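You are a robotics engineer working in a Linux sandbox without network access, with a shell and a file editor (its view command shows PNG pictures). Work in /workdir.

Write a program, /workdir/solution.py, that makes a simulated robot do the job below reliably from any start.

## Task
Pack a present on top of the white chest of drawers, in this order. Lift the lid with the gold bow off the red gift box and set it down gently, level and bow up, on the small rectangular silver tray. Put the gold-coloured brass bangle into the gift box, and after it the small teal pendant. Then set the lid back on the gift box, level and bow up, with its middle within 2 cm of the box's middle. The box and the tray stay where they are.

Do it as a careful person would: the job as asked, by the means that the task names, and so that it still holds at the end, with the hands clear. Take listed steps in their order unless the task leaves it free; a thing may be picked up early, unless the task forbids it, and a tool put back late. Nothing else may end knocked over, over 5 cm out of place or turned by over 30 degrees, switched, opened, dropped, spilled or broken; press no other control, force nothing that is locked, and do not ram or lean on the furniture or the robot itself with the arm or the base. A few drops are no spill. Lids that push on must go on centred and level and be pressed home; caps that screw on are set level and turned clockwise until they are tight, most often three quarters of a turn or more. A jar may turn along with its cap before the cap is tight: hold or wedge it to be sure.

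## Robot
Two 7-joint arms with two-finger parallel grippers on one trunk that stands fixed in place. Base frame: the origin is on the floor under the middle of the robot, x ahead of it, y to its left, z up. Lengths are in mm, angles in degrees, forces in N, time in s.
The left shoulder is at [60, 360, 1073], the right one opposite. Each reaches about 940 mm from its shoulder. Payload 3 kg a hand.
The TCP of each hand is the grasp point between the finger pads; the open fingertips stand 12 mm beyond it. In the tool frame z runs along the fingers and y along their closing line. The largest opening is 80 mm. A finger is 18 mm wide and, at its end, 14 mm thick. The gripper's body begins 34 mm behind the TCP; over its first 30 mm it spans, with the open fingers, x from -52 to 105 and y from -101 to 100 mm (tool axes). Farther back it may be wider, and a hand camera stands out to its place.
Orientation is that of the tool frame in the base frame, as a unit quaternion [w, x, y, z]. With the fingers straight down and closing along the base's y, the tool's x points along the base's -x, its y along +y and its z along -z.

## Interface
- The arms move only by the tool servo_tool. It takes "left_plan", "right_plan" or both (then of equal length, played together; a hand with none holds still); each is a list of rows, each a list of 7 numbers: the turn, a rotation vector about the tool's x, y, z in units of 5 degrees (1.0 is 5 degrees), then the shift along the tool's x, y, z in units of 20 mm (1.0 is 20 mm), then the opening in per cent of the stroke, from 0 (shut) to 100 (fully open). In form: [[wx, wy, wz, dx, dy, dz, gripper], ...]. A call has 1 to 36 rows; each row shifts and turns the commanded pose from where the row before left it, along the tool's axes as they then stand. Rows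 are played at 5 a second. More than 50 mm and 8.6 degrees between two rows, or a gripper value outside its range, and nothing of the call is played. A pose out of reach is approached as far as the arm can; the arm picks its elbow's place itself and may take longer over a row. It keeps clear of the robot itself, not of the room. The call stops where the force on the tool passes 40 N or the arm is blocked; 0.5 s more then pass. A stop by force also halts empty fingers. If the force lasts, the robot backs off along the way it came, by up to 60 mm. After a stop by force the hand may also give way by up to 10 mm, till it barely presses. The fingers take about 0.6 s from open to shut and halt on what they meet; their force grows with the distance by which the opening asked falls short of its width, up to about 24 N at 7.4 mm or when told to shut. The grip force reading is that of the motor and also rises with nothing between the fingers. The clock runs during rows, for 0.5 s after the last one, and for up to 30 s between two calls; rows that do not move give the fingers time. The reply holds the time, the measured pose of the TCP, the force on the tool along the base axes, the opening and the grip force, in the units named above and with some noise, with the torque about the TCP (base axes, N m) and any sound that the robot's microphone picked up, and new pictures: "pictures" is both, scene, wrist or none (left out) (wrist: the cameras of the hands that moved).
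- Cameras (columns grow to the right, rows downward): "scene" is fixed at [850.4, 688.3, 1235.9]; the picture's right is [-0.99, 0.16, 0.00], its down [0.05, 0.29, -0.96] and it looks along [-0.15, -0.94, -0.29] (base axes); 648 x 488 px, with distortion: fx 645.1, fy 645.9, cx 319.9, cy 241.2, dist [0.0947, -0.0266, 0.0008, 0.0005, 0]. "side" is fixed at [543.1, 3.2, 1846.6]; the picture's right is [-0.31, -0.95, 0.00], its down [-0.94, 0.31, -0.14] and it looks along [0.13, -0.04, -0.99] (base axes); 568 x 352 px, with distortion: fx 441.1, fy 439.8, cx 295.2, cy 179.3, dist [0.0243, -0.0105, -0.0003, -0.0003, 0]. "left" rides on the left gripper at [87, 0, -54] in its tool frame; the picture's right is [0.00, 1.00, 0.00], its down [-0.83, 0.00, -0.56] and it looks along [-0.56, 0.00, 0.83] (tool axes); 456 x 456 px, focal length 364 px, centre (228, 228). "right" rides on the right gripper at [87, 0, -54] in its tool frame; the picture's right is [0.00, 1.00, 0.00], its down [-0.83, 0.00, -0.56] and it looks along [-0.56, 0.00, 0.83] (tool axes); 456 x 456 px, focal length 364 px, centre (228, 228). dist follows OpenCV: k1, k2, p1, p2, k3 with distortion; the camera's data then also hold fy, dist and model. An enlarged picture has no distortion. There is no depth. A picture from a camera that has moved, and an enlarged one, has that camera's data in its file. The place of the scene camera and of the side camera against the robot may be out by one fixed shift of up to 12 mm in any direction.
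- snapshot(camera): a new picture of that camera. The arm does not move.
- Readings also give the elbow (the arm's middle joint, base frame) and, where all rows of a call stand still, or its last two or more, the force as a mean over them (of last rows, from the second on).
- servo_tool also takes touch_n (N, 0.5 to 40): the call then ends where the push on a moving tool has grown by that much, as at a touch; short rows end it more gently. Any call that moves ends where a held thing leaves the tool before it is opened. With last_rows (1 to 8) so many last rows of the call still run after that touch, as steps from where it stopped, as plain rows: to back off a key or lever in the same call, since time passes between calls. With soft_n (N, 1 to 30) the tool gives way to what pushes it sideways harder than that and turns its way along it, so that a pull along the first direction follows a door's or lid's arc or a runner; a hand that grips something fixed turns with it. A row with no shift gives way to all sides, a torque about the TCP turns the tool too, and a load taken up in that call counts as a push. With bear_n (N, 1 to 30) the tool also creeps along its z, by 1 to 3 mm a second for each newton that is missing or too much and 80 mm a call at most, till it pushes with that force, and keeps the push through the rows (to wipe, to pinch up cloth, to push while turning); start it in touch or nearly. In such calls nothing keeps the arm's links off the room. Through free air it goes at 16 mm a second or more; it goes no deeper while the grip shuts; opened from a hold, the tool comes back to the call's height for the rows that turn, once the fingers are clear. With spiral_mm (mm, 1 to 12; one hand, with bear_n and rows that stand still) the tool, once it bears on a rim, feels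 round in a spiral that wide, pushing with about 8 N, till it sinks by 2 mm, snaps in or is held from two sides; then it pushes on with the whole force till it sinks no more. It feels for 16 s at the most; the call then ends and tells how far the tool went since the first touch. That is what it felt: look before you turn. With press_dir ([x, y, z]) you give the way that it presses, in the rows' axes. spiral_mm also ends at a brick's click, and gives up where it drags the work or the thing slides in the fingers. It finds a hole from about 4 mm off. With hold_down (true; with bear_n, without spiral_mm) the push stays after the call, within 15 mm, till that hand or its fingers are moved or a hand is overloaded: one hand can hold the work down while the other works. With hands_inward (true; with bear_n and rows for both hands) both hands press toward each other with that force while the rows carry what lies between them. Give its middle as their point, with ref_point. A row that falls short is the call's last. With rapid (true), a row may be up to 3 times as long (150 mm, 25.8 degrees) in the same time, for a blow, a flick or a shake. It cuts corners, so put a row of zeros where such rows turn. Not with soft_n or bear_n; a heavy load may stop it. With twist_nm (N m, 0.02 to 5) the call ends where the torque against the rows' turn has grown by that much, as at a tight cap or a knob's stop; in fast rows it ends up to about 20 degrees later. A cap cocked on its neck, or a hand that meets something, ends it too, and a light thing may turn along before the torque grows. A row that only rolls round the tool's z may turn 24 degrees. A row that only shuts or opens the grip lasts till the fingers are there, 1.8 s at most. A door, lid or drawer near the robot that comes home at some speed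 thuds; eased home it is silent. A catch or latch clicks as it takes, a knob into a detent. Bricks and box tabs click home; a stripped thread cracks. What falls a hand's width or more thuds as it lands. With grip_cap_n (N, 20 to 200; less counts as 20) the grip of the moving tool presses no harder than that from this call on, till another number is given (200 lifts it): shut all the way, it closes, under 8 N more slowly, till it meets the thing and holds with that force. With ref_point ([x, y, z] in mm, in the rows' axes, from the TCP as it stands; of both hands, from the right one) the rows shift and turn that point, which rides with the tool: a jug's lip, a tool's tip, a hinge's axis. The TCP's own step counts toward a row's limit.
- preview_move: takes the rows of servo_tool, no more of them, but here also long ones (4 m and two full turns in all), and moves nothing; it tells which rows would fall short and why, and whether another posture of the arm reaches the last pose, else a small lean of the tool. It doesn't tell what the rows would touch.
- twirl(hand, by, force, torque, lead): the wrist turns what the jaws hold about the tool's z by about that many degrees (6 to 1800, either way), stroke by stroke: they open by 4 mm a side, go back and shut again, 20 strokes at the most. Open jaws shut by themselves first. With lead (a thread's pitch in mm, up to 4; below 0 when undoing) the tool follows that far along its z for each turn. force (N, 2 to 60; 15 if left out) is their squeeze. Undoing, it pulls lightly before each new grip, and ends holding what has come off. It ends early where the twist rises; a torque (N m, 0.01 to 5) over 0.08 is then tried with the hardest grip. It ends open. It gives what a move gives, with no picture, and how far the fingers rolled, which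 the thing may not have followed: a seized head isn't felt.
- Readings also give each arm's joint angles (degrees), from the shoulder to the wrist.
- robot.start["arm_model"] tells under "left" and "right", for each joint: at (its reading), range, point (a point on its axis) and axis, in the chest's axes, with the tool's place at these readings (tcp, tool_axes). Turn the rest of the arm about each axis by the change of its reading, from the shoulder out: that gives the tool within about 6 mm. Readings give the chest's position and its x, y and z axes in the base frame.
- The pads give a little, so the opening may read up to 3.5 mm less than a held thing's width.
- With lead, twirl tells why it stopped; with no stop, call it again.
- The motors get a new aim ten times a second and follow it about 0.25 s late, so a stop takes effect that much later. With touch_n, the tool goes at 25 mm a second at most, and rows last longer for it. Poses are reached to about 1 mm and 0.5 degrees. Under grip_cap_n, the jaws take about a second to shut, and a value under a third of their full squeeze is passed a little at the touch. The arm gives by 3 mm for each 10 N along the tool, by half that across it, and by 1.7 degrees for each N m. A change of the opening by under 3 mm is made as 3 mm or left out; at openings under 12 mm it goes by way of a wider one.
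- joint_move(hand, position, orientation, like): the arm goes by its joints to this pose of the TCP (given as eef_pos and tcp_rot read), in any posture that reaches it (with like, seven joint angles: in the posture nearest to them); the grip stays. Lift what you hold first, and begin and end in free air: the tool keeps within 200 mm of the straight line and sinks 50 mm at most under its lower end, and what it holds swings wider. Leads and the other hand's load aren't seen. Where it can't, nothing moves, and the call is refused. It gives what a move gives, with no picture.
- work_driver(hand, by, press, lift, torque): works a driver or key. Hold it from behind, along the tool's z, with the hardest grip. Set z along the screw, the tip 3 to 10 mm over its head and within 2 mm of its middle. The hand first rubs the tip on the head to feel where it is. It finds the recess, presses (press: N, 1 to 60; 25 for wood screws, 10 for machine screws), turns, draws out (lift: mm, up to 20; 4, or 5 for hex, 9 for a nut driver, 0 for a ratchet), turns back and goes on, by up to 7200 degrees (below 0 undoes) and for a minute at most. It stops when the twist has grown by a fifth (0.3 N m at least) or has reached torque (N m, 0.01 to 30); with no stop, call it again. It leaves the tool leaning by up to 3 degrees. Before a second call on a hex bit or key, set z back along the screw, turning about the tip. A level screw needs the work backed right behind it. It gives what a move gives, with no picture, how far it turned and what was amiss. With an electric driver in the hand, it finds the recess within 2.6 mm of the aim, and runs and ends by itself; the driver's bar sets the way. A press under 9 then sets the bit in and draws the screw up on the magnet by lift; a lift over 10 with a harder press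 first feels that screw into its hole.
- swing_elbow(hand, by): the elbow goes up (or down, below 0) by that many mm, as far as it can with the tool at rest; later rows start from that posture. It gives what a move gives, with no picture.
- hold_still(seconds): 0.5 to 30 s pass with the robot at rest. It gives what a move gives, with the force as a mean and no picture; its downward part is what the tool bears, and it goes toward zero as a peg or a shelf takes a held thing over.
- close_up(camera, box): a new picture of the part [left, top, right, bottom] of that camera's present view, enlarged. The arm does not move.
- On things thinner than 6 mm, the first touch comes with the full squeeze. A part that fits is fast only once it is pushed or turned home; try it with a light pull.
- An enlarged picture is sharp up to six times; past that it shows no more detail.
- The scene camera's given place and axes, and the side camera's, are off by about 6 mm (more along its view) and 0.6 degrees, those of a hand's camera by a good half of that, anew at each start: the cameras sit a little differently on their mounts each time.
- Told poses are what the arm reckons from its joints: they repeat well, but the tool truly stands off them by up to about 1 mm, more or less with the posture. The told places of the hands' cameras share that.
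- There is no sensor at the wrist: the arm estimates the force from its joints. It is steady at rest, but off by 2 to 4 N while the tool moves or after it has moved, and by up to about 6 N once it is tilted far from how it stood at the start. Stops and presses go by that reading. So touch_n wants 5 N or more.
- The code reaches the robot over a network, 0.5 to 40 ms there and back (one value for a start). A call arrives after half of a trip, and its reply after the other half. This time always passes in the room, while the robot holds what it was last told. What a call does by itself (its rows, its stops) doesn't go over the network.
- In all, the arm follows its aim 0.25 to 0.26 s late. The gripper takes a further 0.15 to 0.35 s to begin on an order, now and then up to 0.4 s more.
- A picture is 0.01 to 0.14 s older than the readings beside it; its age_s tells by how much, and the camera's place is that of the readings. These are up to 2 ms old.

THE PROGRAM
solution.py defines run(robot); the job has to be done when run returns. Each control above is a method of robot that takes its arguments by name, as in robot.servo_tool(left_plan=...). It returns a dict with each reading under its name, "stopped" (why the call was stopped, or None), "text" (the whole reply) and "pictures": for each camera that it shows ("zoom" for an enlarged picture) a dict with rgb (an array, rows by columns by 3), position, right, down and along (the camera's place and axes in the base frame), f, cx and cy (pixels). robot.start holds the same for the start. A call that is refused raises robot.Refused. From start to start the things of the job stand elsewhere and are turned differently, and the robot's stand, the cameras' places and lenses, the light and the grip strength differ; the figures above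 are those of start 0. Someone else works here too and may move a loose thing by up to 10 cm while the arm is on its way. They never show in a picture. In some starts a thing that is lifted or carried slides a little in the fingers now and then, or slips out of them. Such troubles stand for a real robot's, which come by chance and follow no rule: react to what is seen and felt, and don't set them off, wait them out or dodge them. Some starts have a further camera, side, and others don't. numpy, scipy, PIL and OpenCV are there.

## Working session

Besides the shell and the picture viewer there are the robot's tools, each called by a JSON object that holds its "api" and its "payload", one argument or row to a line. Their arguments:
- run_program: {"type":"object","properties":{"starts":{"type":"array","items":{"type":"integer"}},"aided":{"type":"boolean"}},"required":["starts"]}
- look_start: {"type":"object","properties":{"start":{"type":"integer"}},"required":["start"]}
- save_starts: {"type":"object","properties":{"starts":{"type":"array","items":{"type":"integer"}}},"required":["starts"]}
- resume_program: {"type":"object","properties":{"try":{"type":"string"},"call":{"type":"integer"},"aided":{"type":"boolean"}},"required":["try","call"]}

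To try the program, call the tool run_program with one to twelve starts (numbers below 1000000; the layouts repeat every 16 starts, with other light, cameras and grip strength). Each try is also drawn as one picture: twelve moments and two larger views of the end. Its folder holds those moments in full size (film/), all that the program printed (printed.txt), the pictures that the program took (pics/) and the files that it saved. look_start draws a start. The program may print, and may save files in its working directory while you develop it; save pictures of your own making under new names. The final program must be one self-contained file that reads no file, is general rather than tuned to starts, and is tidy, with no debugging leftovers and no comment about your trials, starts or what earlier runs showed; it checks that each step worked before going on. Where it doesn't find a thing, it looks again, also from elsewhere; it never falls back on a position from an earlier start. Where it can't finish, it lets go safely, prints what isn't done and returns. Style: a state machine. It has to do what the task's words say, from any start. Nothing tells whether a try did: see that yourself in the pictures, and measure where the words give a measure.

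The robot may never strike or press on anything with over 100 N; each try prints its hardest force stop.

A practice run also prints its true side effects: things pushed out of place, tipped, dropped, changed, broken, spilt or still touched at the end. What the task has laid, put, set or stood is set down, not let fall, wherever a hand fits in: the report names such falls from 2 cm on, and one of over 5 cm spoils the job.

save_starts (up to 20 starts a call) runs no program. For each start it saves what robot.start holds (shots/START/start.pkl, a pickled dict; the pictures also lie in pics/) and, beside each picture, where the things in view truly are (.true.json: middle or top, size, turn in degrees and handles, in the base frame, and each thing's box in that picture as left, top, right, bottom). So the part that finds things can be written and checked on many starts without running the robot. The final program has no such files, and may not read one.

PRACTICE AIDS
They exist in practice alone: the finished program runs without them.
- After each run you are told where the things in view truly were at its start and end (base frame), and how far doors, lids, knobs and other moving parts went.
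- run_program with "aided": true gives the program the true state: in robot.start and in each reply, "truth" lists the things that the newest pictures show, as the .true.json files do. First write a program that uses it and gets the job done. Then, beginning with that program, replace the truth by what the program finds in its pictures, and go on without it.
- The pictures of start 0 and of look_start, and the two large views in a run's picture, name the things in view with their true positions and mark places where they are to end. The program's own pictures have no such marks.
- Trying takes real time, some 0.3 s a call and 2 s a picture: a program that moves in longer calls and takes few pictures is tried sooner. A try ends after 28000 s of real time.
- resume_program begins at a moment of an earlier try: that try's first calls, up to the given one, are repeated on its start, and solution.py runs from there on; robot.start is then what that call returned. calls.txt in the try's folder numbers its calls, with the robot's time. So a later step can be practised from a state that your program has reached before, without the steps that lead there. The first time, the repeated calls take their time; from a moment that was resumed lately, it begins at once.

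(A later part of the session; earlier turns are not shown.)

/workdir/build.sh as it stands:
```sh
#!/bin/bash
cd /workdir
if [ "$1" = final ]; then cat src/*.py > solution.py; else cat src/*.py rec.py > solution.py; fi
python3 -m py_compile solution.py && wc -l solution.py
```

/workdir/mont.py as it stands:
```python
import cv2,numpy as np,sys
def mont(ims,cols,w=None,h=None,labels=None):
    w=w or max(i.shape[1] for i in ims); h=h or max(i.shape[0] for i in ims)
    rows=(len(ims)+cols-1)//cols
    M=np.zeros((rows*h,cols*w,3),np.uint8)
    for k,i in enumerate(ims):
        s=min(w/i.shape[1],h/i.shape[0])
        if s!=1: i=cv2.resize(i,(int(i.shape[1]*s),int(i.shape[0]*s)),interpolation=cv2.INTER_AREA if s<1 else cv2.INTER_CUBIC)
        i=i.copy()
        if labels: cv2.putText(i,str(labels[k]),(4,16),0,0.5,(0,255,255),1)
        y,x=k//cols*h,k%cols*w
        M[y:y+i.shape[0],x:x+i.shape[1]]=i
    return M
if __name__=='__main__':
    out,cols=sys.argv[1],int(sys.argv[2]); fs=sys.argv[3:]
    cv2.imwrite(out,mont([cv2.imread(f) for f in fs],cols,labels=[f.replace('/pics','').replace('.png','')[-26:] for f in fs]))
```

```bash
cd /workdir && cat src/c_arm.py src/d_hand.py; ls runs | tail -30
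```

```text
# ---------------------------------------------------------------- the arms' shape and reach

def beads(a, b, radius, spacing):
    """Spheres (x, y, z, radius) along a line."""
    a, b = np.array([*a, radius], float), np.array([*b, radius], float)
    return np.linspace(a, b, int(np.linalg.norm(a - b) / spacing) + 2)


def hand_spheres():
    """The gripper's body, the block and the camera beside it, and the flange."""
    parts = [beads((x, -92, z), (x, 92, z), 10, 9)
             for x, z in ((-10, -44), (10, -44), (-16, -62), (16, -62), (-20, -82), (20, -82))]
    parts += [beads((x, -25, z), (x, 25, z), 3, 6) for x in (-49, -35) for z in (-47, -64, -81)]
    parts += [beads((0, -70, -100), (0, 70, -100), 33, 20), beads((0, 0, -120), (0, 0, -160), 46, 20),
              beads((0, -62, -128), (0, 62, -128), 38, 20), beads((30, 0, -94), (85, 0, -72), 8, 9),
              beads((92, -5, -66), (92, 5, -66), 20, 10)]
    return np.vstack(parts)


def finger_spheres(opening):
    profile = [(2, 10), (12, 10), (12, -5), (24, -23), (24, -34)]
    one = np.vstack([beads((x, a[0], a[1]), (x, b[0], b[1]), 2, 4)
                     for a, b in zip(profile, profile[1:]) for x in (-7.5, 7.5)])
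    one[:, 1] += opening / 2
    return np.vstack([one, one * [1, -1, 1, 1]])


HAND_SPHERES = hand_spheres()
STRETCHED = 36.0


class Arm:
    """One arm's kinematics, from the model that the robot gives of itself."""

    def __init__(self, hand, start):
        model = start["arm_model"][hand]
        chest = Pose(start["chest position"], np.array(start["chest axes"], float).T)
        self.hand = hand
        self.zero = np.array(model["at"], float)
        self.low, self.high = np.array(model["range"], float).T
        self.points = chest(np.array(model["point"], float))
        self.axes = np.array(model["axis"], float) @ chest.R.T
        self.axes /= np.linalg.norm(self.axes, axis=1, keepdims=True)
        self.tool = chest @ Pose(model["tcp"], Rotation.from_matrix(
            np.array(model["tool_axes"], float).T).as_matrix())
        self.shoulder = self.points[0]
        self.forearm, self.wrist = self._link_spheres()

    def _link_spheres(self):
        """Forearm and wrist at the model's own joint angles. The forearm bows to the inner side."""
        centre, back = self.points[5], -self.tool.R[:, 2]
        along = self.axes[4] * np.sign(self.axes[4] @ (centre - self.points[3]))
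        inner = np.cross(along, back)
        inner *= SIDE[self.hand] / np.linalg.norm(inner)
        forearm = np.vstack([
            beads(centre + 45 * inner, centre + 66 * inner, 53, 20),
            beads(centre + 90 * inner - 30 * along, centre + 85 * inner - 130 * along, 40, 25),
            beads(centre + 55 * inner - 170 * along, centre + 25 * inner - 205 * along, 45, 25),
            beads(centre - 230 * along, centre - 330 * along, 58, 35)])
        top = self.points[6] + back * ((centre - self.points[6]) @ back)
        wrist = np.vstack([beads(centre - 15 * inner, centre + 20 * inner, 50, 20),
                           beads(centre - 12 * inner, top - 12 * inner, 48, 25),
                           beads(top - 40 * back, top + 50 * back, 48, 25)])
        return forearm, wrist

    def links(self, q):
        """How each link has moved from where the model has it."""
        moves, move = [], Pose(np.zeros(3))
        for point, axis, angle in zip(self.points, self.axes, q - self.zero):
            R = turn(axis * angle)
            move = move @ Pose(point - R @ point, R)
            moves.append(move)
        return moves

    def solve(self, q, goal, rounds=25):
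        """The joint angles nearest to q that put the tool at goal, or None. A joint at its end stays there."""
        q = np.array(q, float)
        if np.linalg.norm(goal.p - self.shoulder) > 980:
            return None
        for _ in range(rounds):
            moves = self.links(q)
            tool = moves[-1] @ self.tool
            twist = cv2.Rodrigues(goal.R @ tool.R.T)[0].ravel()
            error = np.concatenate([goal.p - tool.p, 300 * twist])
            if np.linalg.norm(error) < 0.5:
                return q if q[3] > STRETCHED else None
            axes = np.array([m.R @ a for m, a in zip(moves, self.axes)])
            points = np.array([m(p) for m, p in zip(moves, self.points)])
            J = np.vstack([np.cross(axes, tool.p - points).T, 300 * axes.T])
            for _ in range(2):
                step = np.degrees(J.T @ np.linalg.solve(J @ J.T + 20 * np.eye(6), error))
                J *= np.where(step > 0, q < self.high, q > self.low)
            q = np.clip(q + step * 25 / max(np.abs(step).max(), 25), self.low, self.high)
        return None

    def slack(self, q):
        """How far the nearest joint is from its end, the stretched elbow counting as one."""
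        return min(np.min(q - self.low) - 8, np.min(self.high - q) - 8, q[3] - STRETCHED)

    def spheres(self, q):
        moves = self.links(q)
        return np.vstack([placed(moves[4], self.forearm), placed(moves[5], self.wrist)])


def placed(pose, spheres):
    return np.column_stack([pose(spheres[:, :3]), spheres[:, 3]])


# ---------------------------------------------------------------- moving a hand

FAST, CAREFUL, SLOW = (40.0, 8.0), (20.0, 5.0), (7.0, 2.0)
FEEL = 9.0


class Setback(Exception):
    """A move was cut short, or there is no clear way for it."""


class Hand:
    """One arm with its gripper and its camera."""

    def __init__(self, robot, name):
        self.robot, self.name = robot, name
        self.arm = Arm(name, robot.start)
        self.mount = MOUNT
        self.asked = STROKE
        self.easy_posture = None
        self.read(robot.start)
        self.first_view = View(robot.start["pictures"][name], self.pose, self.opening)

    def read(self, reply):
        w, x, y, z = reply[self.name + "_tcp_rot"]
        self.pose = Pose(reply[self.name + "_eef_pos"], Rotation.from_quat([x, y, z, w]).as_matrix())
        self.joints = np.array(reply[self.name + "_joint angles"], float)
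        self.opening = float(reply[self.name + "_opening"])

    def play(self, poses, **options):
        """Goes through the poses, one row each, and gives the last reply."""
        rows = []
        for a, b in zip([self.pose] + poses, poses):
            step = a.inverse() @ b
            rows.append([float(v) for v in (*turn_of(step.R) / 5, *step.p / 20, 100 * self.asked / STROKE)])
        for first in range(0, len(rows), 36):
            reply = self.robot.servo_tool(**{self.name + "_plan": rows[first:first + 36]}, **options)
            self.read(reply)
            if reply["stopped"]:
                break
        return reply

    def move(self, goal, pace=FAST):
        reply = self.play(self.pose.steps_to(goal, *pace))
        if reply["stopped"]:
            raise Setback(reply["stopped"])

    def lower(self, goal, beyond=FEEL, via=()):
        """Feels its way to goal and up to `beyond` lower, slowly at the end. Tells whether it touched."""
        stops, poses = [self.pose, *via], []
        for a, b in zip(stops, via):
            poses += a.steps_to(b, 2.2, 2.0) + [b]
        near = goal.moved(UP * min(3.0, stops[-1].p[2] - goal.p[2]))
        poses += stops[-1].steps_to(near, 2.2, 2.0) + near.steps_to(goal.moved(-UP * beyond), 0.7, 2.0)
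        return bool(self.play(poses, touch_n=6.0)["stopped"])

    def press(self, goal):
        """Pushes slowly and firmly toward goal."""
        self.play(self.pose.steps_to(goal, 0.8, 1.0), touch_n=20.0)

    def unwind(self):
        """Brings a wound-up shoulder or wrist back to its easy posture. The tool needs free air all round."""
        if np.any(np.abs(self.joints - self.easy_posture)[[0, 2, 4]] > (45, 45, 90)):
            x, y, z, w = Rotation.from_matrix(self.pose.R).as_quat().tolist()
            self.read(self.robot.joint_move(hand=self.name, position=self.pose.p.tolist(), orientation=[w, x, y, z],
                                            like=self.easy_posture.tolist()))

    def rise(self, by):
        self.move(self.pose.moved(UP * by), SLOW)

    def set_fingers(self, opening):
        self.asked = float(np.clip(opening, 0, STROKE))
        self.play([self.pose] * 2)

    def look(self):
        picture = self.play([self.pose], pictures="wrist")["pictures"][self.name]
        return View(picture, self.pose, self.opening, self.mount)
037_start176
038_start169
039_start169
040_start169
041_start169
042_start169
043_start177
043_start178
043_start179
043_start180
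043_start181
043_start182
043_start183
043_start184
043_start185
043_start186
043_start187
043_start188
044_start189
044_start190
044_start191
044_start192
044_start193
044_start194
044_start195
044_start196
044_start197
044_start198
044_start199
044_start200
```

```bash
cd /workdir && time W=230 python3 sim.py plain-box "[0]" -v
```

```text
OK   ('plain-box', 0, 0) step 3 [834, -76, 860] -0 t1 short0 3:l/l21,35,h-16
OK   ('plain-box', 1, 0) step 1 [915, -75, 860] 0 t26 short0 1:b-drag/r12,45,h-35 1:b-drag/r15,35,h30 1:b/r11,35,h15 2:p/r14,35,h44 3:l/r24,39,h22
OK   ('plain-box', 2, 0) step 3 [838, -27, 860] -0 t1 short0 3:l/r27,35,h34
OK   ('plain-box', 3, 0) step 3 [802, -72, 860] 0 t1 short0 3:l/r30,15,h32
OK   ('plain-box', 4, 0) step 2 [804, 14, 860] 0 t4 short0 2:p/r3,35,h-40 3:l/l31,15,h-30
OK   ('plain-box', 5, 0) step 2 [849, 9, 860] 0 t5 short0 2:p/l24,25,h-38 3:l/l28,25,h-25
OK   ('plain-box', 6, 0) step 1 [809, -25, 860] 0 t23 short0 1:b-drag/r16,42,h-10 [Setback: no clear way] search 1:b-drag/r9,45,h-50 1:b/r20,35,h-15 2:p/r35,20,h-8 3:l/l19,42,h-6
OK   ('plain-box', 7, 0) step 3 [856, -125, 860] 0 t1 short0 3:l/r31,20,h20
OK   ('plain-box', 8, 0) step 2 [907, -76, 860] -0 t6 short0 2:p/r11,35,h-1 3:l/r25,39,h6
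OK   ('plain-box', 9, 0) step 1 [750, 28, 860] 0 t26 short0 1:b-drag/r14,42,h10 1:b-drag/r24,42,h-20 1:b/r18,35,h7 2:p/r36,15,h25 3:l/r36,20,h41
OK   ('plain-box', 10, 0) step 3 [866, -75, 860] -0 t1 short0 3:l/r25,35,h28
OK   ('plain-box', 11, 0) step 0 [801, -24, 860] -0 t10 short0 0:l/l28,25,h3 1:b/r25,25,h0 2:p/r37,15,h25 3:l/l31,25,h-10
OK   ('plain-box', 12, 0) step 2 [824, -24, 860] -0 t3 short0 2:p/r-0,45,h-11 3:l/r34,30,h38
OK   ('plain-box', 13, 0) step 3 [792, -26, 860] -0 t1 short0 3:l/r30,15,h34
OK   ('plain-box', 14, 0) step 0 [850, 12, 860] 1 t11 short0 0:l/l26,30,h4 1:b/l10,20,h15 2:p/l28,25,h-38 3:l/l35,25,h-20
OK   ('plain-box', 15, 0) step 3 [851, -76, 860] -0 t1 short0 3:l/r32,20,h28
{('plain-box', True): 16}
real	1m1.922s
user	1m59.024s
sys	0m0.962s
```

```bash
cd /workdir && ls runs/044_start200 runs/044_start200/pics | head -60; cat runs/044_start200/printed.txt | head -30; cut -c1-160 runs/044_start200/calls.txt | sed -n 1,8p; wc -l runs/044_start*/calls.txt
```

```text
runs/044_start200:
calls.txt
film
film.png
pics
printed.txt
solution.py

runs/044_start200/pics:
000_left.json
000_left.png
000_right.json
000_right.png
000_scene.json
000_scene.png
000_side.json
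000_side.png
009_left.json
009_left.png
011_left.json
011_left.png
014_left.json
014_left.png
019_right.json
019_right.png
021_right.json
021_right.png
024_right.json
024_right.png
033_right.json
033_right.png
035_right.json
035_right.png
041_right.json
041_right.png
043_right.json
043_right.png
046_right.json
046_right.png
050_right.json
050_right.png
056_right.json
056_right.png
060_right.json
060_right.png
065_right.json
065_right.png
069_right.json
069_right.png
075_right.json
075_right.png
078_right.json
078_right.png
081_right.json
081_right.png
089_right.json
089_right.png
095_right.json
095_right.png
098_right.json
Lost the pendant
Not done: the pendant into the box; the lid onto the box
1 3.0 s servo_tool
2 6.0 s servo_tool
3 9.0 s servo_tool
4 11.9 s servo_tool
5 12.8 s servo_tool
6 14.3 s servo_tool
7 15.0 s servo_tool
8 16.5 s servo_tool
  167 runs/044_start189/calls.txt
  117 runs/044_start190/calls.txt
  139 runs/044_start191/calls.txt
  136 runs/044_start192/calls.txt
  155 runs/044_start193/calls.txt
  131 runs/044_start194/calls.txt
  125 runs/044_start195/calls.txt
  146 runs/044_start196/calls.txt
  124 runs/044_start197/calls.txt
  159 runs/044_start198/calls.txt
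  138 runs/044_start199/calls.txt
  193 runs/044_start200/calls.txt
 1730 total
```

```bash
cd /workdir && ls runs/044_start200/pics | grep png | tr '\n' ' '; echo; ls runs/044_start196/pics | grep png | tr '\n' ' '; echo;  ls runs/044_start190/pics | grep png | tr '\n' ' '; cat pf.py; cat runs/044_start196/printed.txt runs/044_start190/printed.txt
```

```text
000_left.png 000_right.png 000_scene.png 000_side.png 009_left.png 011_left.png 014_left.png 019_right.png 021_right.png 024_right.png 033_right.png 035_right.png 041_right.png 043_right.png 046_right.png 050_right.png 056_right.png 060_right.png 065_right.png 069_right.png 075_right.png 078_right.png 081_right.png 089_right.png 095_right.png 098_right.png 103_right.png 106_right.png 113_right.png 117_right.png 118_right.png 124_right.png 129_right.png 133_right.png 136_right.png 140_right.png 145_right.png 148_right.png 152_right.png 157_right.png 160_right.png 164_right.png 169_right.png 172_right.png 176_right.png 180_right.png 185_right.png 188_right.png 192_right.png 197_right.png 201_right.png 205_right.png 209_right.png 214_right.png 217_right.png 220_right.png 225_right.png 
000_left.png 000_right.png 000_scene.png 000_side.png 009_left.png 011_left.png 014_left.png 019_right.png 021_right.png 024_right.png 030_left.png 034_left.png 040_left.png 043_left.png 045_left.png 049_left.png 055_left.png 059_left.png 068_right.png 071_right.png 078_right.png 082_right.png 085_right.png 093_right.png 098_right.png 101_right.png 109_right.png 112_right.png 119_right.png 125_left.png 127_left.png 129_left.png 134_right.png 136_right.png 139_right.png 144_left.png 146_left.png 148_left.png 153_right.png 155_right.png 157_right.png 162_left.png 164_left.png 166_left.png 170_right.png 173_right.png 175_right.png 
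000_left.png 000_right.png 000_scene.png 000_side.png 009_left.png 011_left.png 014_left.png 019_right.png 022_right.png 024_right.png 030_left.png 034_left.png 040_left.png 042_left.png 045_left.png 049_left.png 055_left.png 058_left.png 064_left.png 072_left.png 074_left.png 077_left.png 082_right.png 084_right.png 086_right.png 092_left.png 094_left.png 097_left.png 101_right.png 104_right.png 106_right.png 111_left.png 113_left.png 115_left.png 120_right.png 122_right.png 124_right.png 130_left.png 132_left.png 134_left.png 139_right.png 141_right.png 143_right.png import sys,cv2
from mont import mont
cols,sc=int(sys.argv[1]),float(sys.argv[2])
ims=[cv2.resize(cv2.imread('runs/%s/pics/%s.png'%tuple(a.split(':'))),None,fx=sc,fy=sc,interpolation=cv2.INTER_AREA) for a in sys.argv[3:]]
cv2.imwrite('v/a.png',mont(ims,cols,labels=[a[9:] for a in sys.argv[3:]]))
Setback: stopped in row 16 (right hand): the held thing left the tool; the commanded pose is now the measured one
Lost the pendant
No clear way to take the pendant
No clear way to take the pendant
No clear way to take the pendant
Not done: the pendant into the box; the lid onto the box
No clear way to take the bangle
No clear way to take the bangle
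No clear way to take the bangle
No clear way to take the bangle
Not done: the bangle into the box; the pendant into the box; the lid onto the box
```

```bash
cd /workdir && (W=260 timeout 3000 python3 sim.py drop-pendant,move-pendant "range(4)" > v/sim1.txt 2>&1 &) ; cat v/sim0.txt | cut -c1-200
```

```text
OK   ('drop-pendant', 0, 0) step 2 [776, -96, 860] 176 t6 short0 2:p/r9,15,h3
FAIL ('drop-pendant', 0, 1) step 2 [821, -144, 860] -144 t18 short0 2:p/r-48,15,h-84 [Setback: no clear place to look from] search 2:p/r-40,15,h-84 [Setback: no clear place to look from] survey 2:p/r-
OK   ('drop-pendant', 0, 2) step 2 [832, -156, 860] -170 t5 short0 2:p/r-10,25,h17
OK   ('drop-pendant', 0, 3) step 2 [816, -139, 860] 129 t6 short0 2:p/r-41,15,h-81
OK   ('move-pendant', 0, 0) step 2 [964, -263, 860] -174 t2 short0 2:p/r7,42,h-9
OK   ('move-pendant', 0, 1) step 2 [891, -204, 860] -173 t2 short0 2:p/r23,30,h-31
FAIL ('move-pendant', 0, 2) step 2 [988, -263, 860] -169 t5 short0 [NW pendant]
OK   ('move-pendant', 0, 3) step 2 [856, -227, 860] -167 t2 short0 2:p/r28,15,h-2
OK   ('drop-bangle', 0, 0) step 1 [757, -99, 860] -49 t9 short0 1:b/r26,20,h11
OK   ('drop-bangle', 0, 1) step 1 [700, -97, 860] -144 t9 short0 1:b/r26,20,h13
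OK   ('drop-bangle', 0, 2) step 1 [692, -100, 860] -170 t9 short0 1:b/r26,20,h10
OK   ('drop-bangle', 0, 3) step 1 [705, -97, 860] 129 t9 short0 1:b/r26,20,h9
OK   ('move-bangle', 0, 0) step 1 [687, -90, 860] -14 t4 short0 1:b/r26,20,h16
OK   ('move-bangle', 0, 1) step 1 [614, -31, 860] -14 t4 short0 1:b/r26,20,h24
OK   ('move-bangle', 0, 2) step 1 [711, -89, 860] -10 t4 short0 1:b/r26,20,h13
OK   ('move-bangle', 0, 3) step 1 [674, -178, 860] -1 t4 short0 1:b/r26,20,h-8
OK   ('drop-pendant', 1, 0) step 2 [729, -153, 860] 109 t11 short0 2:p/r9,35,h-33
OK   ('drop-pendant', 1, 1) step 2 [820, -100, 860] -38 t10 short0 2:p/r10,35,h-0
OK   ('drop-pendant', 1, 2) step 2 [789, -115, 860] -78 t11 short0 2:p/r9,35,h-40
OK   ('drop-pendant', 1, 3) step 2 [843, -79, 860] -87 t9 short0 2:p/r-9,35,h-20
OK   ('move-pendant', 1, 0) step 2 [685, -144, 860] 95 t5 short0 2:p/r6,39,h-48
OK   ('move-pendant', 1, 1) step 2 [638, -280, 860] 84 t5 short0 2:p/r6,39,h-58
OK   ('move-pendant', 1, 2) step 2 [681, -267, 860] 95 t5 short0 2:p/r6,39,h-47
OK   ('move-pendant', 1, 3) step 2 [595, -178, 860] 94 t5 short0 2:p/r6,39,h-48
OK   ('drop-bangle', 1, 0) step 1 [891, -203, 860] 109 t22 short0 1:b/r8,35,h4
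OK   ('drop-bangle', 1, 1) step 1 [838, -105, 860] 23 t23 short0 1:b/r9,35,h8
OK   ('drop-bangle', 1, 2) step 1 [853, -144, 860] 69 t23 short0 1:b/r9,35,h1
OK   ('drop-bangle', 1, 3) step 1 [839, -84, 860] 97 t22 short0 1:b/r9,35,h7
OK   ('move-bangle', 1, 0) step 1 [938, -238, 860] 10 t3 short0 1:b/r8,35,h2
FAIL ('move-bangle', 1, 1) step 1 [1004, -325, 860] 3 t10 short0 [NW bangle]
OK   ('move-bangle', 1, 2) step 1 [918, -260, 860] 3 t3 short0 1:b/r8,35,h-5
OK   ('move-bangle', 1, 3) step 1 [960, -223, 860] 13 t14 short0 1:b/r2,39,h5
OK   ('drop-pendant', 2, 0) step 2 [760, -56, 860] 152 t6 short0 2:p/r23,30,h10
OK   ('drop-pendant', 2, 1) step 2 [726, -96, 860] -27 t7 short0 2:p/r23,25,h-5
OK   ('drop-pendant', 2, 2) step 2 [743, -76, 860] -159 t7 short0 2:p/r23,25,h13
OK   ('drop-pendant', 2, 3) step 2 [713, -111, 860] 166 t7 short0 2:p/r23,30,h-14
OK   ('move-pendant', 2, 0) step 2 [642, -255, 860] 67 t4 short0 2:p/l9,35,h-53
OK   ('move-pendant', 2, 1) step 2 [573, -161, 860] 88 t4 short0 2:p/r22,25,h-54
OK   ('move-pendant', 2, 2) step 2 [598, -158, 860] 78 t4 short0 2:p/r22,30,h-57
OK   ('move-pendant', 2, 3) step 2 [735, -181, 860] 78 t3 short0 2:p/r23,30,h-64
OK   ('drop-bangle', 2, 0) step 1 [759, -49, 860] -12 t6 short0 1:b/r25,25,h18
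OK   ('drop-bangle', 2, 1) step 1 [776, -102, 860] -27 t7 short0 1:b/r25,25,h10
OK   ('drop-bangle', 2, 2) step 1 [763, -73, 860] 104 t8 short0 1:b/r25,25,h14
OK   ('drop-bangle', 2, 3) step 1 [782, -121, 860] 166 t6 short0 1:b/r25,25,h8
OK   ('move-bangle', 2, 0) step 1 [805, -209, 860] 5 t4 short0 1:b/r12,25,h-10
OK   ('move-bangle', 2, 1) step 1 [886, -255, 860] -8 t8 short0 1:b-drag/r20,39,h-20 1:b/r29,25,h7
OK   ('move-bangle', 2, 2) step 1 [833, -164, 860] 12 t3 short0 1:b/r23,25,h12
OK   ('move-bangle', 2, 3) step 1 [894, -253, 860] 2 t8 short0 1:b-drag/r20,42,h-25 1:b/r29,25,h17
FAIL ('drop-pendant', 3, 0) step 2 [744, -57, 860] -94 t10 short0 [NW pendant]
FAIL ('drop-pendant', 3, 1) step 2 [745, -51, 860] 111 t10 short0 [NW pendant]
OK   ('drop-pendant', 3, 2) step 2 [735, -60, 860] 74 t7 short0 2:p/r-0,35,h14
OK   ('drop-pendant', 3, 3) step 2 [726, -70, 860] -56 t7 short0 2:p/r4,15,h-41
OK   ('move-pendant', 3, 0) step 2 [686, -160, 860] 52 t3 short0 2:p/r18,15,h14
OK   ('move-pendant', 3, 1) step 2 [691, -60, 860] 60 t4 short0 2:p/r29,15,h15
OK   ('move-pendant', 3, 2) step 2 [720, -77, 860] 41 t4 short0 2:p/r29,15,h19
OK   ('move-pendant', 3, 3) step 2 [692, -170, 860] 43 t3 short0 2:p/l11,35,h-17
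OK   ('drop-bangle', 3, 0) step 1 [727, -44, 860] -16 t7 short0 1:b/l23,25,h29
OK   ('drop-bangle', 3, 1) step 1 [727, -42, 860] -33 t8 short0 1:b/l23,25,h27
OK   ('drop-bangle', 3, 2) step 1 [726, -54, 860] -165 t9 short0 1:b/l23,25,h22
OK   ('drop-bangle', 3, 3) step 1 [726, -62, 860] -6 t10 short0 1:b/l23,25,h24
OK   ('move-bangle', 3, 0) step 1 [856, -231, 860] 2 t3 short0 1:b/r22,15,h-13
OK   ('move-bangle', 3, 1) step 1 [912, -124, 860] -6 t11 short0 1:b-drag/r16,30,h20 1:b/r26,15,h-36
OK   ('move-bangle', 3, 2) step 1 [891, -148, 860] -8 t2 short0 1:b/r21,25,h7
OK   ('move-bangle', 3, 3) step 1 [862, -240, 860] -7 t3 short0 1:b/r22,15,h-7
FAIL ('drop-pendant', 4, 0) step 2 [733, 70, 860] 117 t11 short0 [NW pendant]
FAIL ('drop-pendant', 4, 1) step 2 [714, 73, 860] 79 t8 short0 [NW pendant]
FAIL ('drop-pendant', 4, 2) step 2 [702, 88, 860] 73 t8 short0 [NW pendant]
OK   ('drop-pendant', 4, 3) step 2 [696, 106, 860] 168 t6 short0 2:p/r-8,15,h41
OK   ('move-pendant', 4, 0) step 2 [760, 110, 850] 82 t3 short0 2:p/l-27,15,h67
OK   ('move-pendant', 4, 1) step 2 [708, 201, 850] 83 t4 short0 2:p/l18,20,h61
OK   ('move-pendant', 4, 2) step 2 [703, 160, 850] 81 t3 short0 2:p/l30,15,h59
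OK   ('move-pendant', 4, 3) step 2 [621, 184, 850] 98 t3 short0 2:p/l29,15,h53
OK   ('drop-bangle', 4, 0) step 1 [746, -69, 860] 39 t7 short0 1:b/l8,15,h-21
OK   ('drop-bangle', 4, 1) step 1 [754, -94, 860] 79 t7 short0 1:b/l22,15,h-26
OK   ('drop-bangle', 4, 2) step 1 [758, -120, 860] 73 t7 short0 1:b/r22,15,h-2
OK   ('drop-bangle', 4, 3) step 1 [762, -131, 860] 168 t8 short0 1:b/r23,15,h11
OK   ('move-bangle', 4, 0) step 1 [845, -179, 860] -13 t4 short0 1:b/r22,15,h2
OK   ('move-bangle', 4, 1) step 1 [792, -88, 860] -11 t4 short0 1:b/r23,15,h11
OK   ('move-bangle', 4, 2) step 1 [787, -129, 860] -13 t4 short0 1:b/r23,15,h9
OK   ('move-bangle', 4, 3) step 1 [705, -105, 860] 4 t3 short0 1:b/l15,15,h34
OK   ('drop-pendant', 5, 0) step 2 [744, -85, 860] -37 t8 short0 2:p/l24,25,h-29
OK   ('drop-pendant', 5, 1) step 2 [737, -113, 860] 117 t8 short0 2:p/l24,25,h-33
OK   ('drop-pendant', 5, 2) step 2 [787, 7, 860] -36 t7 short0 2:p/l-3,20,h-14
OK   ('drop-pendant', 5, 3) step 2 [752, -65, 860] 47 t8 short0 2:p/l23,25,h24
OK   ('move-pendant', 5, 0) step 2 [646, -125, 860] -82 t4 short0 2:p/l24,20,h-37
FAIL ('move-pendant', 5, 1) step 2 [815, -59, 860] -76 t7 short0 [NW pendant]
OK   ('move-pendant', 5, 2) step 2 [757, -164, 860] -85 t3 short0 2:p/r-15,50,h-55
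OK   ('move-pendant', 5, 3) step 2 [657, -89, 860] -75 t4 short0 2:p/l24,25,h-37
OK   ('drop-bangle', 5, 0) step 1 [682, -12, 860] -37 t9 short0 1:b/l22,25,h23
OK   ('drop-bangle', 5, 1) step 1 [658, -27, 860] 117 t9 short0 1:b/l23,25,h5
OK   ('drop-bangle', 5, 2) step 1 [771, 29, 860] 136 t8 short0 1:b/l11,20,h53
OK   ('drop-bangle', 5, 3) step 1 [701, -0, 860] 47 t9 short0 1:b/l22,25,h39
OK   ('move-bangle', 5, 0) step 1 [695, -16, 860] 15 t5 short0 1:b/l23,25,h22
OK   ('move-bangle', 5, 1) step 1 [686, -56, 860] -0 t5 short0 1:b/l23,25,h-15
OK   ('move-bangle', 5, 2) step 1 [678, -77, 860] -9 t5 short0 1:b/l23,25,h-32
OK   ('move-bangle', 5, 3) step 1 [713, 11, 860] 8 t4 short0 1:b/l22,25,h46
OK   ('drop-pendant', 6, 0) step 2 [723, -22, 860] -62 t7 short0 2:p/r31,20,h-25
OK   ('drop-pendant', 6, 1) step 2 [752, -29, 860] 172 t8 short0 2:p/r3,15,h-0
OK   ('drop-pendant', 6, 2) step 2 [721, -21, 860] -61 t7 short0 2:p/r31,20,h-24
OK   ('drop-pendant', 6, 3) step 2 [732, -24, 860] -175 t7 short0 2:p/r31,20,h12
OK   ('move-pendant', 6, 0) step 2 [592, 63, 860] 131 t3 short0 2:p/r31,20,h-12
OK   ('move-pendant', 6, 1) step 2 [664, 48, 860] 134 t3 short0 2:p/r31,20,h-9
OK   ('move-pendant', 6, 2) step 2 [697, 17, 860] 129 t4 short0 2:p/r31,20,h-13
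OK   ('move-pendant', 6, 3) step 2 [668, 65, 860] 145 t4 short0 2:p/r31,20,h3
OK   ('drop-bangle', 6, 0) step 1 [732, -51, 860] 57 t23 short0 1:b/r26,20,h19
OK   ('drop-bangle', 6, 1) step 1 [733, -24, 860] -122 t26 short0 1:b/r27,20,h21
OK   ('drop-bangle', 6, 2) step 1 [732, -55, 860] 31 t23 short0 1:b/r27,20,h16
OK   ('drop-bangle', 6, 3) step 1 [733, -45, 860] 153 t21 short0 1:b/r27,20,h18
OK   ('move-bangle', 6, 0) step 1 [897, -227, 860] -4 t3 short0 1:b/r11,35,h-4
OK   ('move-bangle', 6, 1) step 1 [916, -225, 860] -13 t22 short0 1:b-drag/r24,42,h-10 1:b-drag/r24,45,h-20 1:b/r31,20,h17
OK   ('move-bangle', 6, 2) step 1 [856, -305, 860] -2 t2 short0 1:b/r17,30,h-17
OK   ('move-bangle', 6, 3) step 1 [892, -275, 860] -10 t10 short0 1:b-drag/r26,35,h-10 1:b/r31,20,h5
FAIL ('drop-pendant', 7, 0) step 2 [660, -173, 860] -178 t62 short28 2:p/r-9,35,h24 survey 2:p/r-9,35,h24 survey 2:p/r-9,35,h24 survey 2:p/r-9,35,h24 survey 2:p/r-9,35,h24 survey 2:p/r-9,35,h24 survey
OK   ('drop-pendant', 7, 1) step 2 [733, -154, 860] -103 t6 short0 2:p/r-7,15,h-58
OK   ('drop-pendant', 7, 2) step 2 [735, -157, 860] 23 t6 short0 2:p/r-9,15,h-30
OK   ('drop-pendant', 7, 3) step 2 [699, -164, 860] -60 t7 short0 2:p/r-3,15,h-45
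OK   ('move-pendant', 7, 0) step 2 [649, -268, 860] -86 t3 short0 2:p/r28,25,h-48
OK   ('move-pendant', 7, 1) step 2 [623, -220, 860] -63 t3 short0 2:p/r29,20,h-63
OK   ('move-pendant', 7, 2) step 2 [686, -222, 860] -75 t3 short0 2:p/r30,20,h-53
OK   ('move-pendant', 7, 3) step 2 [590, -242, 860] -65 t4 short0 2:p/r31,20,h-28
OK   ('drop-bangle', 7, 0) step 1 [842, -253, 860] -178 t5 short0 1:b/r22,20,h-58
OK   ('drop-bangle', 7, 1) step 1 [791, -191, 860] -42 t7 short0 1:b/r26,20,h-4
OK   ('drop-bangle', 7, 2) step 1 [793, -193, 860] -50 t7 short0 1:b/r26,20,h-5
OK   ('drop-bangle', 7, 3) step 1 [818, -217, 860] -60 t6 short0 1:b/r26,20,h0
OK   ('move-bangle', 7, 0) step 1 [872, -369, 860] -8 t2 short0 1:b/r26,25,h-31
OK   ('move-bangle', 7, 1) step 1 [788, -278, 860] 7 t2 short0 1:b/r26,25,h-68
OK   ('move-bangle', 7, 2) step 1 [909, -323, 860] 2 t2 short0 1:b/r24,30,h-20
OK   ('move-bangle', 7, 3) step 1 [813, -344, 860] 12 t7 short0 1:b-drag/r21,42,h-70 1:b/r27,30,h-70
OK   ('drop-pendant', 8, 0) step 2 [691, -57, 860] -67 t9 short0 2:p/r12,35,h-15
OK   ('drop-pendant', 8, 1) step 2 [759, -69, 860] -0 t9 short0 2:p/r-15,42,h22
OK   ('drop-pendant', 8, 2) step 2 [749, -66, 860] -20 t10 short0 2:p/r-3,30,h25
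OK   ('drop-pendant', 8, 3) step 2 [774, -76, 860] 180 t9 short0 2:p/r-23,39,h22
OK   ('move-pendant', 8, 0) step 2 [650, -5, 860] -144 t5 short0 2:p/r13,35,h6
OK   ('move-pendant', 8, 1) step 2 [658, 8, 860] -148 t5 short0 2:p/r14,35,h10
OK   ('move-pendant', 8, 2) step 2 [622, 34, 860] -142 t5 short0 2:p/r13,35,h8
OK   ('move-pendant', 8, 3) step 2 [643, -103, 860] -143 t5 short0 2:p/r13,35,h-1
OK   ('drop-bangle', 8, 0) step 1 [704, -153, 860] -67 t11 short0 1:b/r15,30,h8
OK   ('drop-bangle', 8, 1) step 1 [767, -125, 860] -0 t10 short0 1:b/r15,30,h15
OK   ('drop-bangle', 8, 2) step 1 [757, -128, 860] -20 t10 short0 1:b/r15,30,h10
OK   ('drop-bangle', 8, 3) step 1 [780, -123, 860] 180 t11 short0 1:b/r15,30,h15
OK   ('move-bangle', 8, 0) step 1 [661, -67, 860] 9 t6 short0 1:b/r15,30,h16
OK   ('move-bangle', 8, 1) step 1 [760, -104, 860] -5 t5 short0 1:b/r15,30,h10
OK   ('move-bangle', 8, 2) step 1 [724, -79, 860] 1 t5 short0 1:b/r15,30,h16
OK   ('move-bangle', 8, 3) step 1 [745, -216, 860] 0 t5 short0 1:b/r15,30,h0
FAIL ('drop-pendant', 9, 0) step 2 [693, 54, 860] -78 t9 short0 [NW pendant]
OK   ('drop-pendant', 9, 1) step 2 [637, 40, 860] -86 t5 short0 2:p/l24,20,h41
OK   ('drop-pendant', 9, 2) step 2 [662, 47, 860] -27 t5 short0 2:p/r14,30,h33
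FAIL ('drop-pendant', 9, 3) step 2 [694, 45, 860] 146 t9 short0 [NW pendant]
OK   ('move-pendant', 9, 0) step 2 [576, 4, 860] -4 t3 short0 2:p/l32,15,h-34
OK   ('move-pendant', 9, 1) step 2 [621, -52, 860] -17 t4 short0 2:p/l33,15,h-32
OK   ('move-pendant', 9, 2) step 2 [592, -30, 860] -27 t4 short0 2:p/l33,15,h-34
OK   ('move-pendant', 9, 3) step 2 [665, 34, 860] -9 t3 short0 2:p/r26,25,h29
OK   ('drop-bangle', 9, 0) step 1 [674, 22, 860] -6 t24 short0 1:b/l26,20,h39
OK   ('drop-bangle', 9, 1) step 1 [763, -47, 860] 28 t25 short0 1:b/r22,20,h13
OK   ('drop-bangle', 9, 2) step 1 [732, -48, 860] 134 t29 short0 1:b/l26,20,h44
OK   ('drop-bangle', 9, 3) step 1 [673, 26, 860] 171 t25 short0 1:b/l26,20,h36
OK   ('move-bangle', 9, 0) step 1 [887, -139, 860] 8 t3 short0 1:b/r14,35,h1
OK   ('move-bangle', 9, 1) step 1 [932, -195, 860] -5 t18 short0 1:b/r-0,42,h2 [Setback: no clear way] search 1:b-drag/r22,45,h30 1:b/r28,25,h2
OK   ('move-bangle', 9, 2) step 1 [903, -174, 860] -15 t6 short0 1:b/r6,39,h0
OK   ('move-bangle', 9, 3) step 1 [894, -144, 860] 1 t3 short0 1:b/r14,35,h1
OK   ('drop-pendant', 10, 0) step 2 [800, -80, 860] -62 t7 short0 2:p/r16,20,h-2
OK   ('drop-pendant', 10, 1) step 2 [761, -38, 860] 176 t9 short0 2:p/r27,25,h19
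OK   ('drop-pendant', 10, 2) step 2 [739, -9, 860] -106 t8 short0 2:p/r27,25,h29
OK   ('drop-pendant', 10, 3) step 2 [707, 25, 860] -164 t8 short0 2:p/r27,25,h24
OK   ('move-pendant', 10, 0) step 2 [721, -4, 860] -136 t4 short0 2:p/r27,25,h21
OK   ('move-pendant', 10, 1) step 2 [679, -27, 860] -126 t4 short0 2:p/r27,25,h24
OK   ('move-pendant', 10, 2) step 2 [626, 83, 860] -122 t4 short0 2:p/r27,25,h35
OK   ('move-pendant', 10, 3) step 2 [650, -44, 860] -120 t4 short0 2:p/r27,20,h22
OK   ('drop-bangle', 10, 0) step 1 [789, -94, 860] 127 t10 short0 1:b/r26,25,h15
OK   ('drop-bangle', 10, 1) step 1 [757, -137, 860] 176 t9 short0 1:b/r26,25,h11
OK   ('drop-bangle', 10, 2) step 1 [735, -157, 860] -106 t9 short0 1:b/r26,25,h-8
OK   ('drop-bangle', 10, 3) step 1 [705, -201, 860] -164 t9 short0 1:b/r26,25,h-6
OK   ('move-bangle', 10, 0) step 1 [661, -331, 860] -11 t3 short0 1:b/r26,25,h-11
OK   ('move-bangle', 10, 1) step 1 [620, -353, 860] 0 t3 short0 1:b/r25,25,h-15
OK   ('move-bangle', 10, 2) step 1 [661, -347, 860] 4 t3 short0 1:b/r26,25,h-11
OK   ('move-bangle', 10, 3) step 1 [638, -229, 860] -2 t5 short0 1:b/r26,25,h6
OK   ('drop-pendant', 11, 0) step 2 [712, -14, 860] 50 t8 short0 2:p/r32,15,h20
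OK   ('drop-pendant', 11, 1) step 2 [743, -43, 860] 143 t7 short0 2:p/r12,15,h1
OK   ('drop-pendant', 11, 2) step 2 [727, -21, 860] 157 t7 short0 2:p/r33,15,h7
OK   ('drop-pendant', 11, 3) step 2 [706, -8, 860] 113 t7 short0 2:p/r33,15,h-30
OK   ('move-pendant', 11, 0) step 2 [611, -3, 860] 176 t3 short0 2:p/r33,15,h26
OK   ('move-pendant', 11, 1) step 2 [617, 37, 860] -165 t3 short0 2:p/r33,15,h30
OK   ('move-pendant', 11, 2) step 2 [683, 99, 860] -165 t4 short0 2:p/r33,15,h30
OK   ('move-pendant', 11, 3) step 2 [621, -19, 860] -164 t3 short0 2:p/r33,15,h24
OK   ('drop-bangle', 11, 0) step 1 [742, -93, 860] -179 t8 short0 1:b/r26,20,h9
OK   ('drop-bangle', 11, 1) step 1 [725, -46, 860] 96 t7 short0 1:b/r26,20,h14
OK   ('drop-bangle', 11, 2) step 1 [724, -68, 860] -34 t9 short0 1:b/r26,20,h11
OK   ('drop-bangle', 11, 3) step 1 [760, -100, 860] 117 t8 short0 1:b/r26,20,h12
OK   ('move-bangle', 11, 0) step 1 [834, -266, 860] -14 t3 short0 1:b/r26,20,h-7
OK   ('move-bangle', 11, 1) step 1 [840, -227, 860] 5 t2 short0 1:b/r26,20,h-3
OK   ('move-bangle', 11, 2) step 1 [906, -164, 860] 4 t2 short0 1:b/r23,30,h-3
OK   ('move-bangle', 11, 3) step 1 [843, -282, 860] 6 t3 short0 1:b/r26,20,h-9
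OK   ('drop-pendant', 12, 0) step 2 [883, -123, 860] 150 t6 short0 2:p/r-1,30,h8
OK   ('drop-pendant', 12, 1) step 2 [868, -116, 860] -6 t5 short0 2:p/r1,30,h9
OK   ('drop-pendant', 12, 2) step 2 [767, -51, 860] 117 t6 short0 2:p/r-13,15,h5
FAIL ('drop-pendant', 12, 3) step 2 [797, -80, 860] -69 t10 short0 [NW pendant]
FAIL ('move-pendant', 12, 0) step 2 [950, -114, 860] 130 t5 short0 [NW pendant]
FAIL ('move-pendant', 12, 1) step 2 [970, -261, 860] 110 t4 short0 [NW pendant]
OK   ('move-pendant', 12, 2) step 2 [886, -168, 860] 133 t2 short0 2:p/r15,39,h-24
OK   ('move-pendant', 12, 3) step 2 [886, -198, 860] 110 t2 short0 2:p/r14,39,h-25
OK   ('drop-bangle', 12, 0) step 1 [626, -89, 860] 150 t8 short0 1:b/r25,20,h15
OK   ('drop-bangle', 12, 1) step 1 [644, -88, 860] -6 t8 short0 1:b/r25,20,h17
OK   ('drop-bangle', 12, 2) step 1 [735, -48, 860] 63 t7 short0 1:b/r25,20,h18
OK   ('drop-bangle', 12, 3) step 1 [723, -54, 860] -69 t8 short0 1:b/r25,20,h14
OK   ('move-bangle', 12, 0) step 1 [626, -16, 860] -10 t4 short0 1:b/r25,20,h28
OK   ('move-bangle', 12, 1) step 1 [617, -192, 860] -15 t4 short0 1:b/r26,20,h8
OK   ('move-bangle', 12, 2) step 1 [622, -67, 860] 15 t4 short0 1:b/r25,20,h22
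OK   ('move-bangle', 12, 3) step 1 [589, -32, 860] -15 t4 short0 1:b/r25,20,h30
OK   ('drop-pendant', 13, 0) step 2 [640, -78, 860] -66 t7 short0 2:p/r12,15,h-58
FAIL ('drop-pendant', 13, 1) step 2 [734, -3, 860] -99 t10 short0 [NW pendant]
OK   ('drop-pendant', 13, 2) step 2 [657, -58, 860] 106 t7 short0 2:p/l9,20,h46
OK   ('drop-pendant', 13, 3) step 2 [694, -37, 860] -25 t7 short0 2:p/l-62,39,h50
OK   ('move-pendant', 13, 0) step 2 [653, -175, 860] -139 t3 short0 2:p/r13,35,h-12
OK   ('move-pendant', 13, 1) step 2 [649, -52, 860] -129 t3 short0 2:p/l26,15,h44
OK   ('move-pendant', 13, 2) step 2 [551, -44, 860] -135 t3 short0 2:p/l32,15,h7
OK   ('move-pendant', 13, 3) step 2 [631, -157, 860] -135 t3 short0 2:p/r26,25,h-8
OK   ('drop-bangle', 13, 0) step 1 [747, -120, 860] -66 t9 short0 1:b/r25,20,h9
OK   ('drop-bangle', 13, 1) step 1 [711, -57, 860] 88 t11 short0 1:b/l16,30,h50
OK   ('drop-bangle', 13, 2) step 1 [737, -100, 860] -59 t9 short0 1:b/l26,15,h-7
OK   ('drop-bangle', 13, 3) step 1 [716, -63, 860] 151 t8 short0 1:b/l17,30,h46
OK   ('move-bangle', 13, 0) step 1 [788, -223, 860] -7 t4 short0 1:b/r25,20,h-22
OK   ('move-bangle', 13, 1) step 1 [822, -139, 860] -0 t3 short0 1:b/r21,20,h-0
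OK   ('move-bangle', 13, 2) step 1 [686, -92, 860] -3 t3 short0 1:b/l25,15,h34
OK   ('move-bangle', 13, 3) step 1 [766, -205, 860] -3 t3 short0 1:b/r25,20,h-10
OK   ('drop-pendant', 14, 0) step 2 [770, 6, 860] 144 t8 short0 2:p/l22,20,h9
OK   ('drop-pendant', 14, 1) step 2 [793, 25, 860] 114 t8 short0 2:p/l-29,20,h2
OK   ('drop-pendant', 14, 2) step 2 [767, 5, 860] -159 t8 short0 2:p/l24,20,h28
OK   ('drop-pendant', 14, 3) step 2 [733, -25, 860] -141 t8 short0 2:p/l24,20,h1
OK   ('move-pendant', 14, 0) step 2 [683, -105, 860] 116 t4 short0 2:p/l24,20,h-34
OK   ('move-pendant', 14, 1) step 2 [657, -27, 860] 111 t4 short0 2:p/l25,25,h-32
OK   ('move-pendant', 14, 2) step 2 [763, -27, 860] 117 t4 short0 2:p/l25,25,h-18
OK   ('move-pendant', 14, 3) step 2 [702, -129, 860] 107 t4 short0 2:p/l24,25,h-36
OK   ('drop-bangle', 14, 0) step 1 [774, 56, 860] 103 t8 short0 1:b/l19,25,h35
OK   ('drop-bangle', 14, 1) step 1 [773, 34, 860] 153 t10 short0 1:b/l23,25,h33
OK   ('drop-bangle', 14, 2) step 1 [772, 55, 860] 147 t8 short0 1:b/l20,30,h34
OK   ('drop-bangle', 14, 3) step 1 [839, 91, 860] 141 t10 short0 1:b/l-6,20,h-17
OK   ('move-bangle', 14, 0) step 1 [948, 151, 860] 4 t8 short0 1:b/l-11,42,h-18 [Setback: no clear place to look from] search 1:b/l-7,42,h-18
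OK   ('move-bangle', 14, 1) step 1 [920, 121, 860] 2 t2 short0 1:b/l7,30,h-13
OK   ('move-bangle', 14, 2) step 1 [932, 138, 860] 12 t3 short0 1:b/l9,35,h5
OK   ('move-bangle', 14, 3) step 1 [865, 166, 860] -7 t7 short0 1:b/l-14,20,h-22
OK   ('drop-pendant', 15, 0) step 2 [666, -101, 860] 7 t7 short0 2:p/r31,20,h-31
OK   ('drop-pendant', 15, 1) step 2 [704, -101, 860] 155 t8 short0 2:p/r31,20,h-18
OK   ('drop-pendant', 15, 2) step 2 [795, -84, 860] 132 t8 short0 2:p/r-9,15,h-3
OK   ('drop-pendant', 15, 3) step 2 [654, -102, 860] -0 t8 short0 2:p/r31,20,h-38
OK   ('move-pendant', 15, 0) step 2 [678, -47, 860] 110 t3 short0 2:p/r-2,15,h-32
OK   ('move-pendant', 15, 1) step 2 [662, -79, 860] 108 t3 short0 2:p/r22,15,h-42
OK   ('move-pendant', 15, 2) step 2 [676, -108, 860] 114 t4 short0 2:p/r31,20,h-28
FAIL ('move-pendant', 15, 3) step 2 [593, -23, 860] 111 t53 short0 2:p/r-10,30,h43 survey 2:p/r-10,30,h43 survey 2:p/r-10,30,h43 survey 2:p/r-10,30,h43 survey 2:p/r-10,30,h43 survey 2:p/r-10,30,h43 su
OK   ('drop-bangle', 15, 0) step 1 [827, -185, 860] 7 t17 short0 1:b/r25,25,h7
OK   ('drop-bangle', 15, 1) step 1 [806, -154, 860] 155 t18 short0 1:b/r26,20,h5
OK   ('drop-bangle', 15, 2) step 1 [774, -82, 860] -162 t20 short0 1:b/r26,20,h11
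OK   ('drop-bangle', 15, 3) step 1 [834, -195, 860] -0 t16 short0 1:b/r22,25,h7
OK   ('move-bangle', 15, 0) step 1 [905, -257, 860] -14 t2 short0 1:b/r24,25,h-6
OK   ('move-bangle', 15, 1) step 1 [882, -352, 860] 10 t2 short0 1:b/r23,25,h-20
FAIL ('move-bangle', 15, 2) step 1 [998, -333, 860] 11 t7 short0 [NW bangle]
OK   ('move-bangle', 15, 3) step 1 [915, -247, 860] 7 t2 short0 1:b/r23,30,h-8
{('drop-pendant', True): 53, ('drop-pendant', False): 11, ('move-pendant', True): 59, ('move-pendant', False): 5, ('drop-bangle', True): 64, ('move-bangle', True): 62, ('move-bangle', False): 2}
```

```bash
cd /workdir && python3 pf.py 4 0.55 044_start200:098_right 044_start200:103_right 044_start200:106_right 044_start200:113_right 044_start200:117_right 044_start200:118_right 044_start200:124_right 044_start200:129_right; sed -n 85,110p runs/044_start200/calls.txt | tr '\n' ';'; ./build.sh
```

```text
85 149.7 s servo_tool;86 150.5 s servo_tool;87 154.9 s servo_tool;88 155.6 s servo_tool;89 156.9 s servo_tool;90 158.1 s servo_tool;91 158.8 s servo_tool;92 160.0 s servo_tool;93 162.6 s servo_tool;94 162.9 s servo_tool;95 163.7 s servo_tool;96 165.2 s servo_tool;97 166.6 s servo_tool;98 167.8 s servo_tool;99 169.2 s servo_tool;100 169.9 s servo_tool;101 180.6 s servo_tool;102 181.9 s servo_tool;103 182.6 s servo_tool;104 183.3 s servo_tool;105 193.5 s servo_tool;106 194.3 s servo_tool;107 195.1 s servo_tool;108 196.1 s servo_tool;109 196.8 s servo_tool;110 197.6 s servo_tool;1927 solution.py
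```

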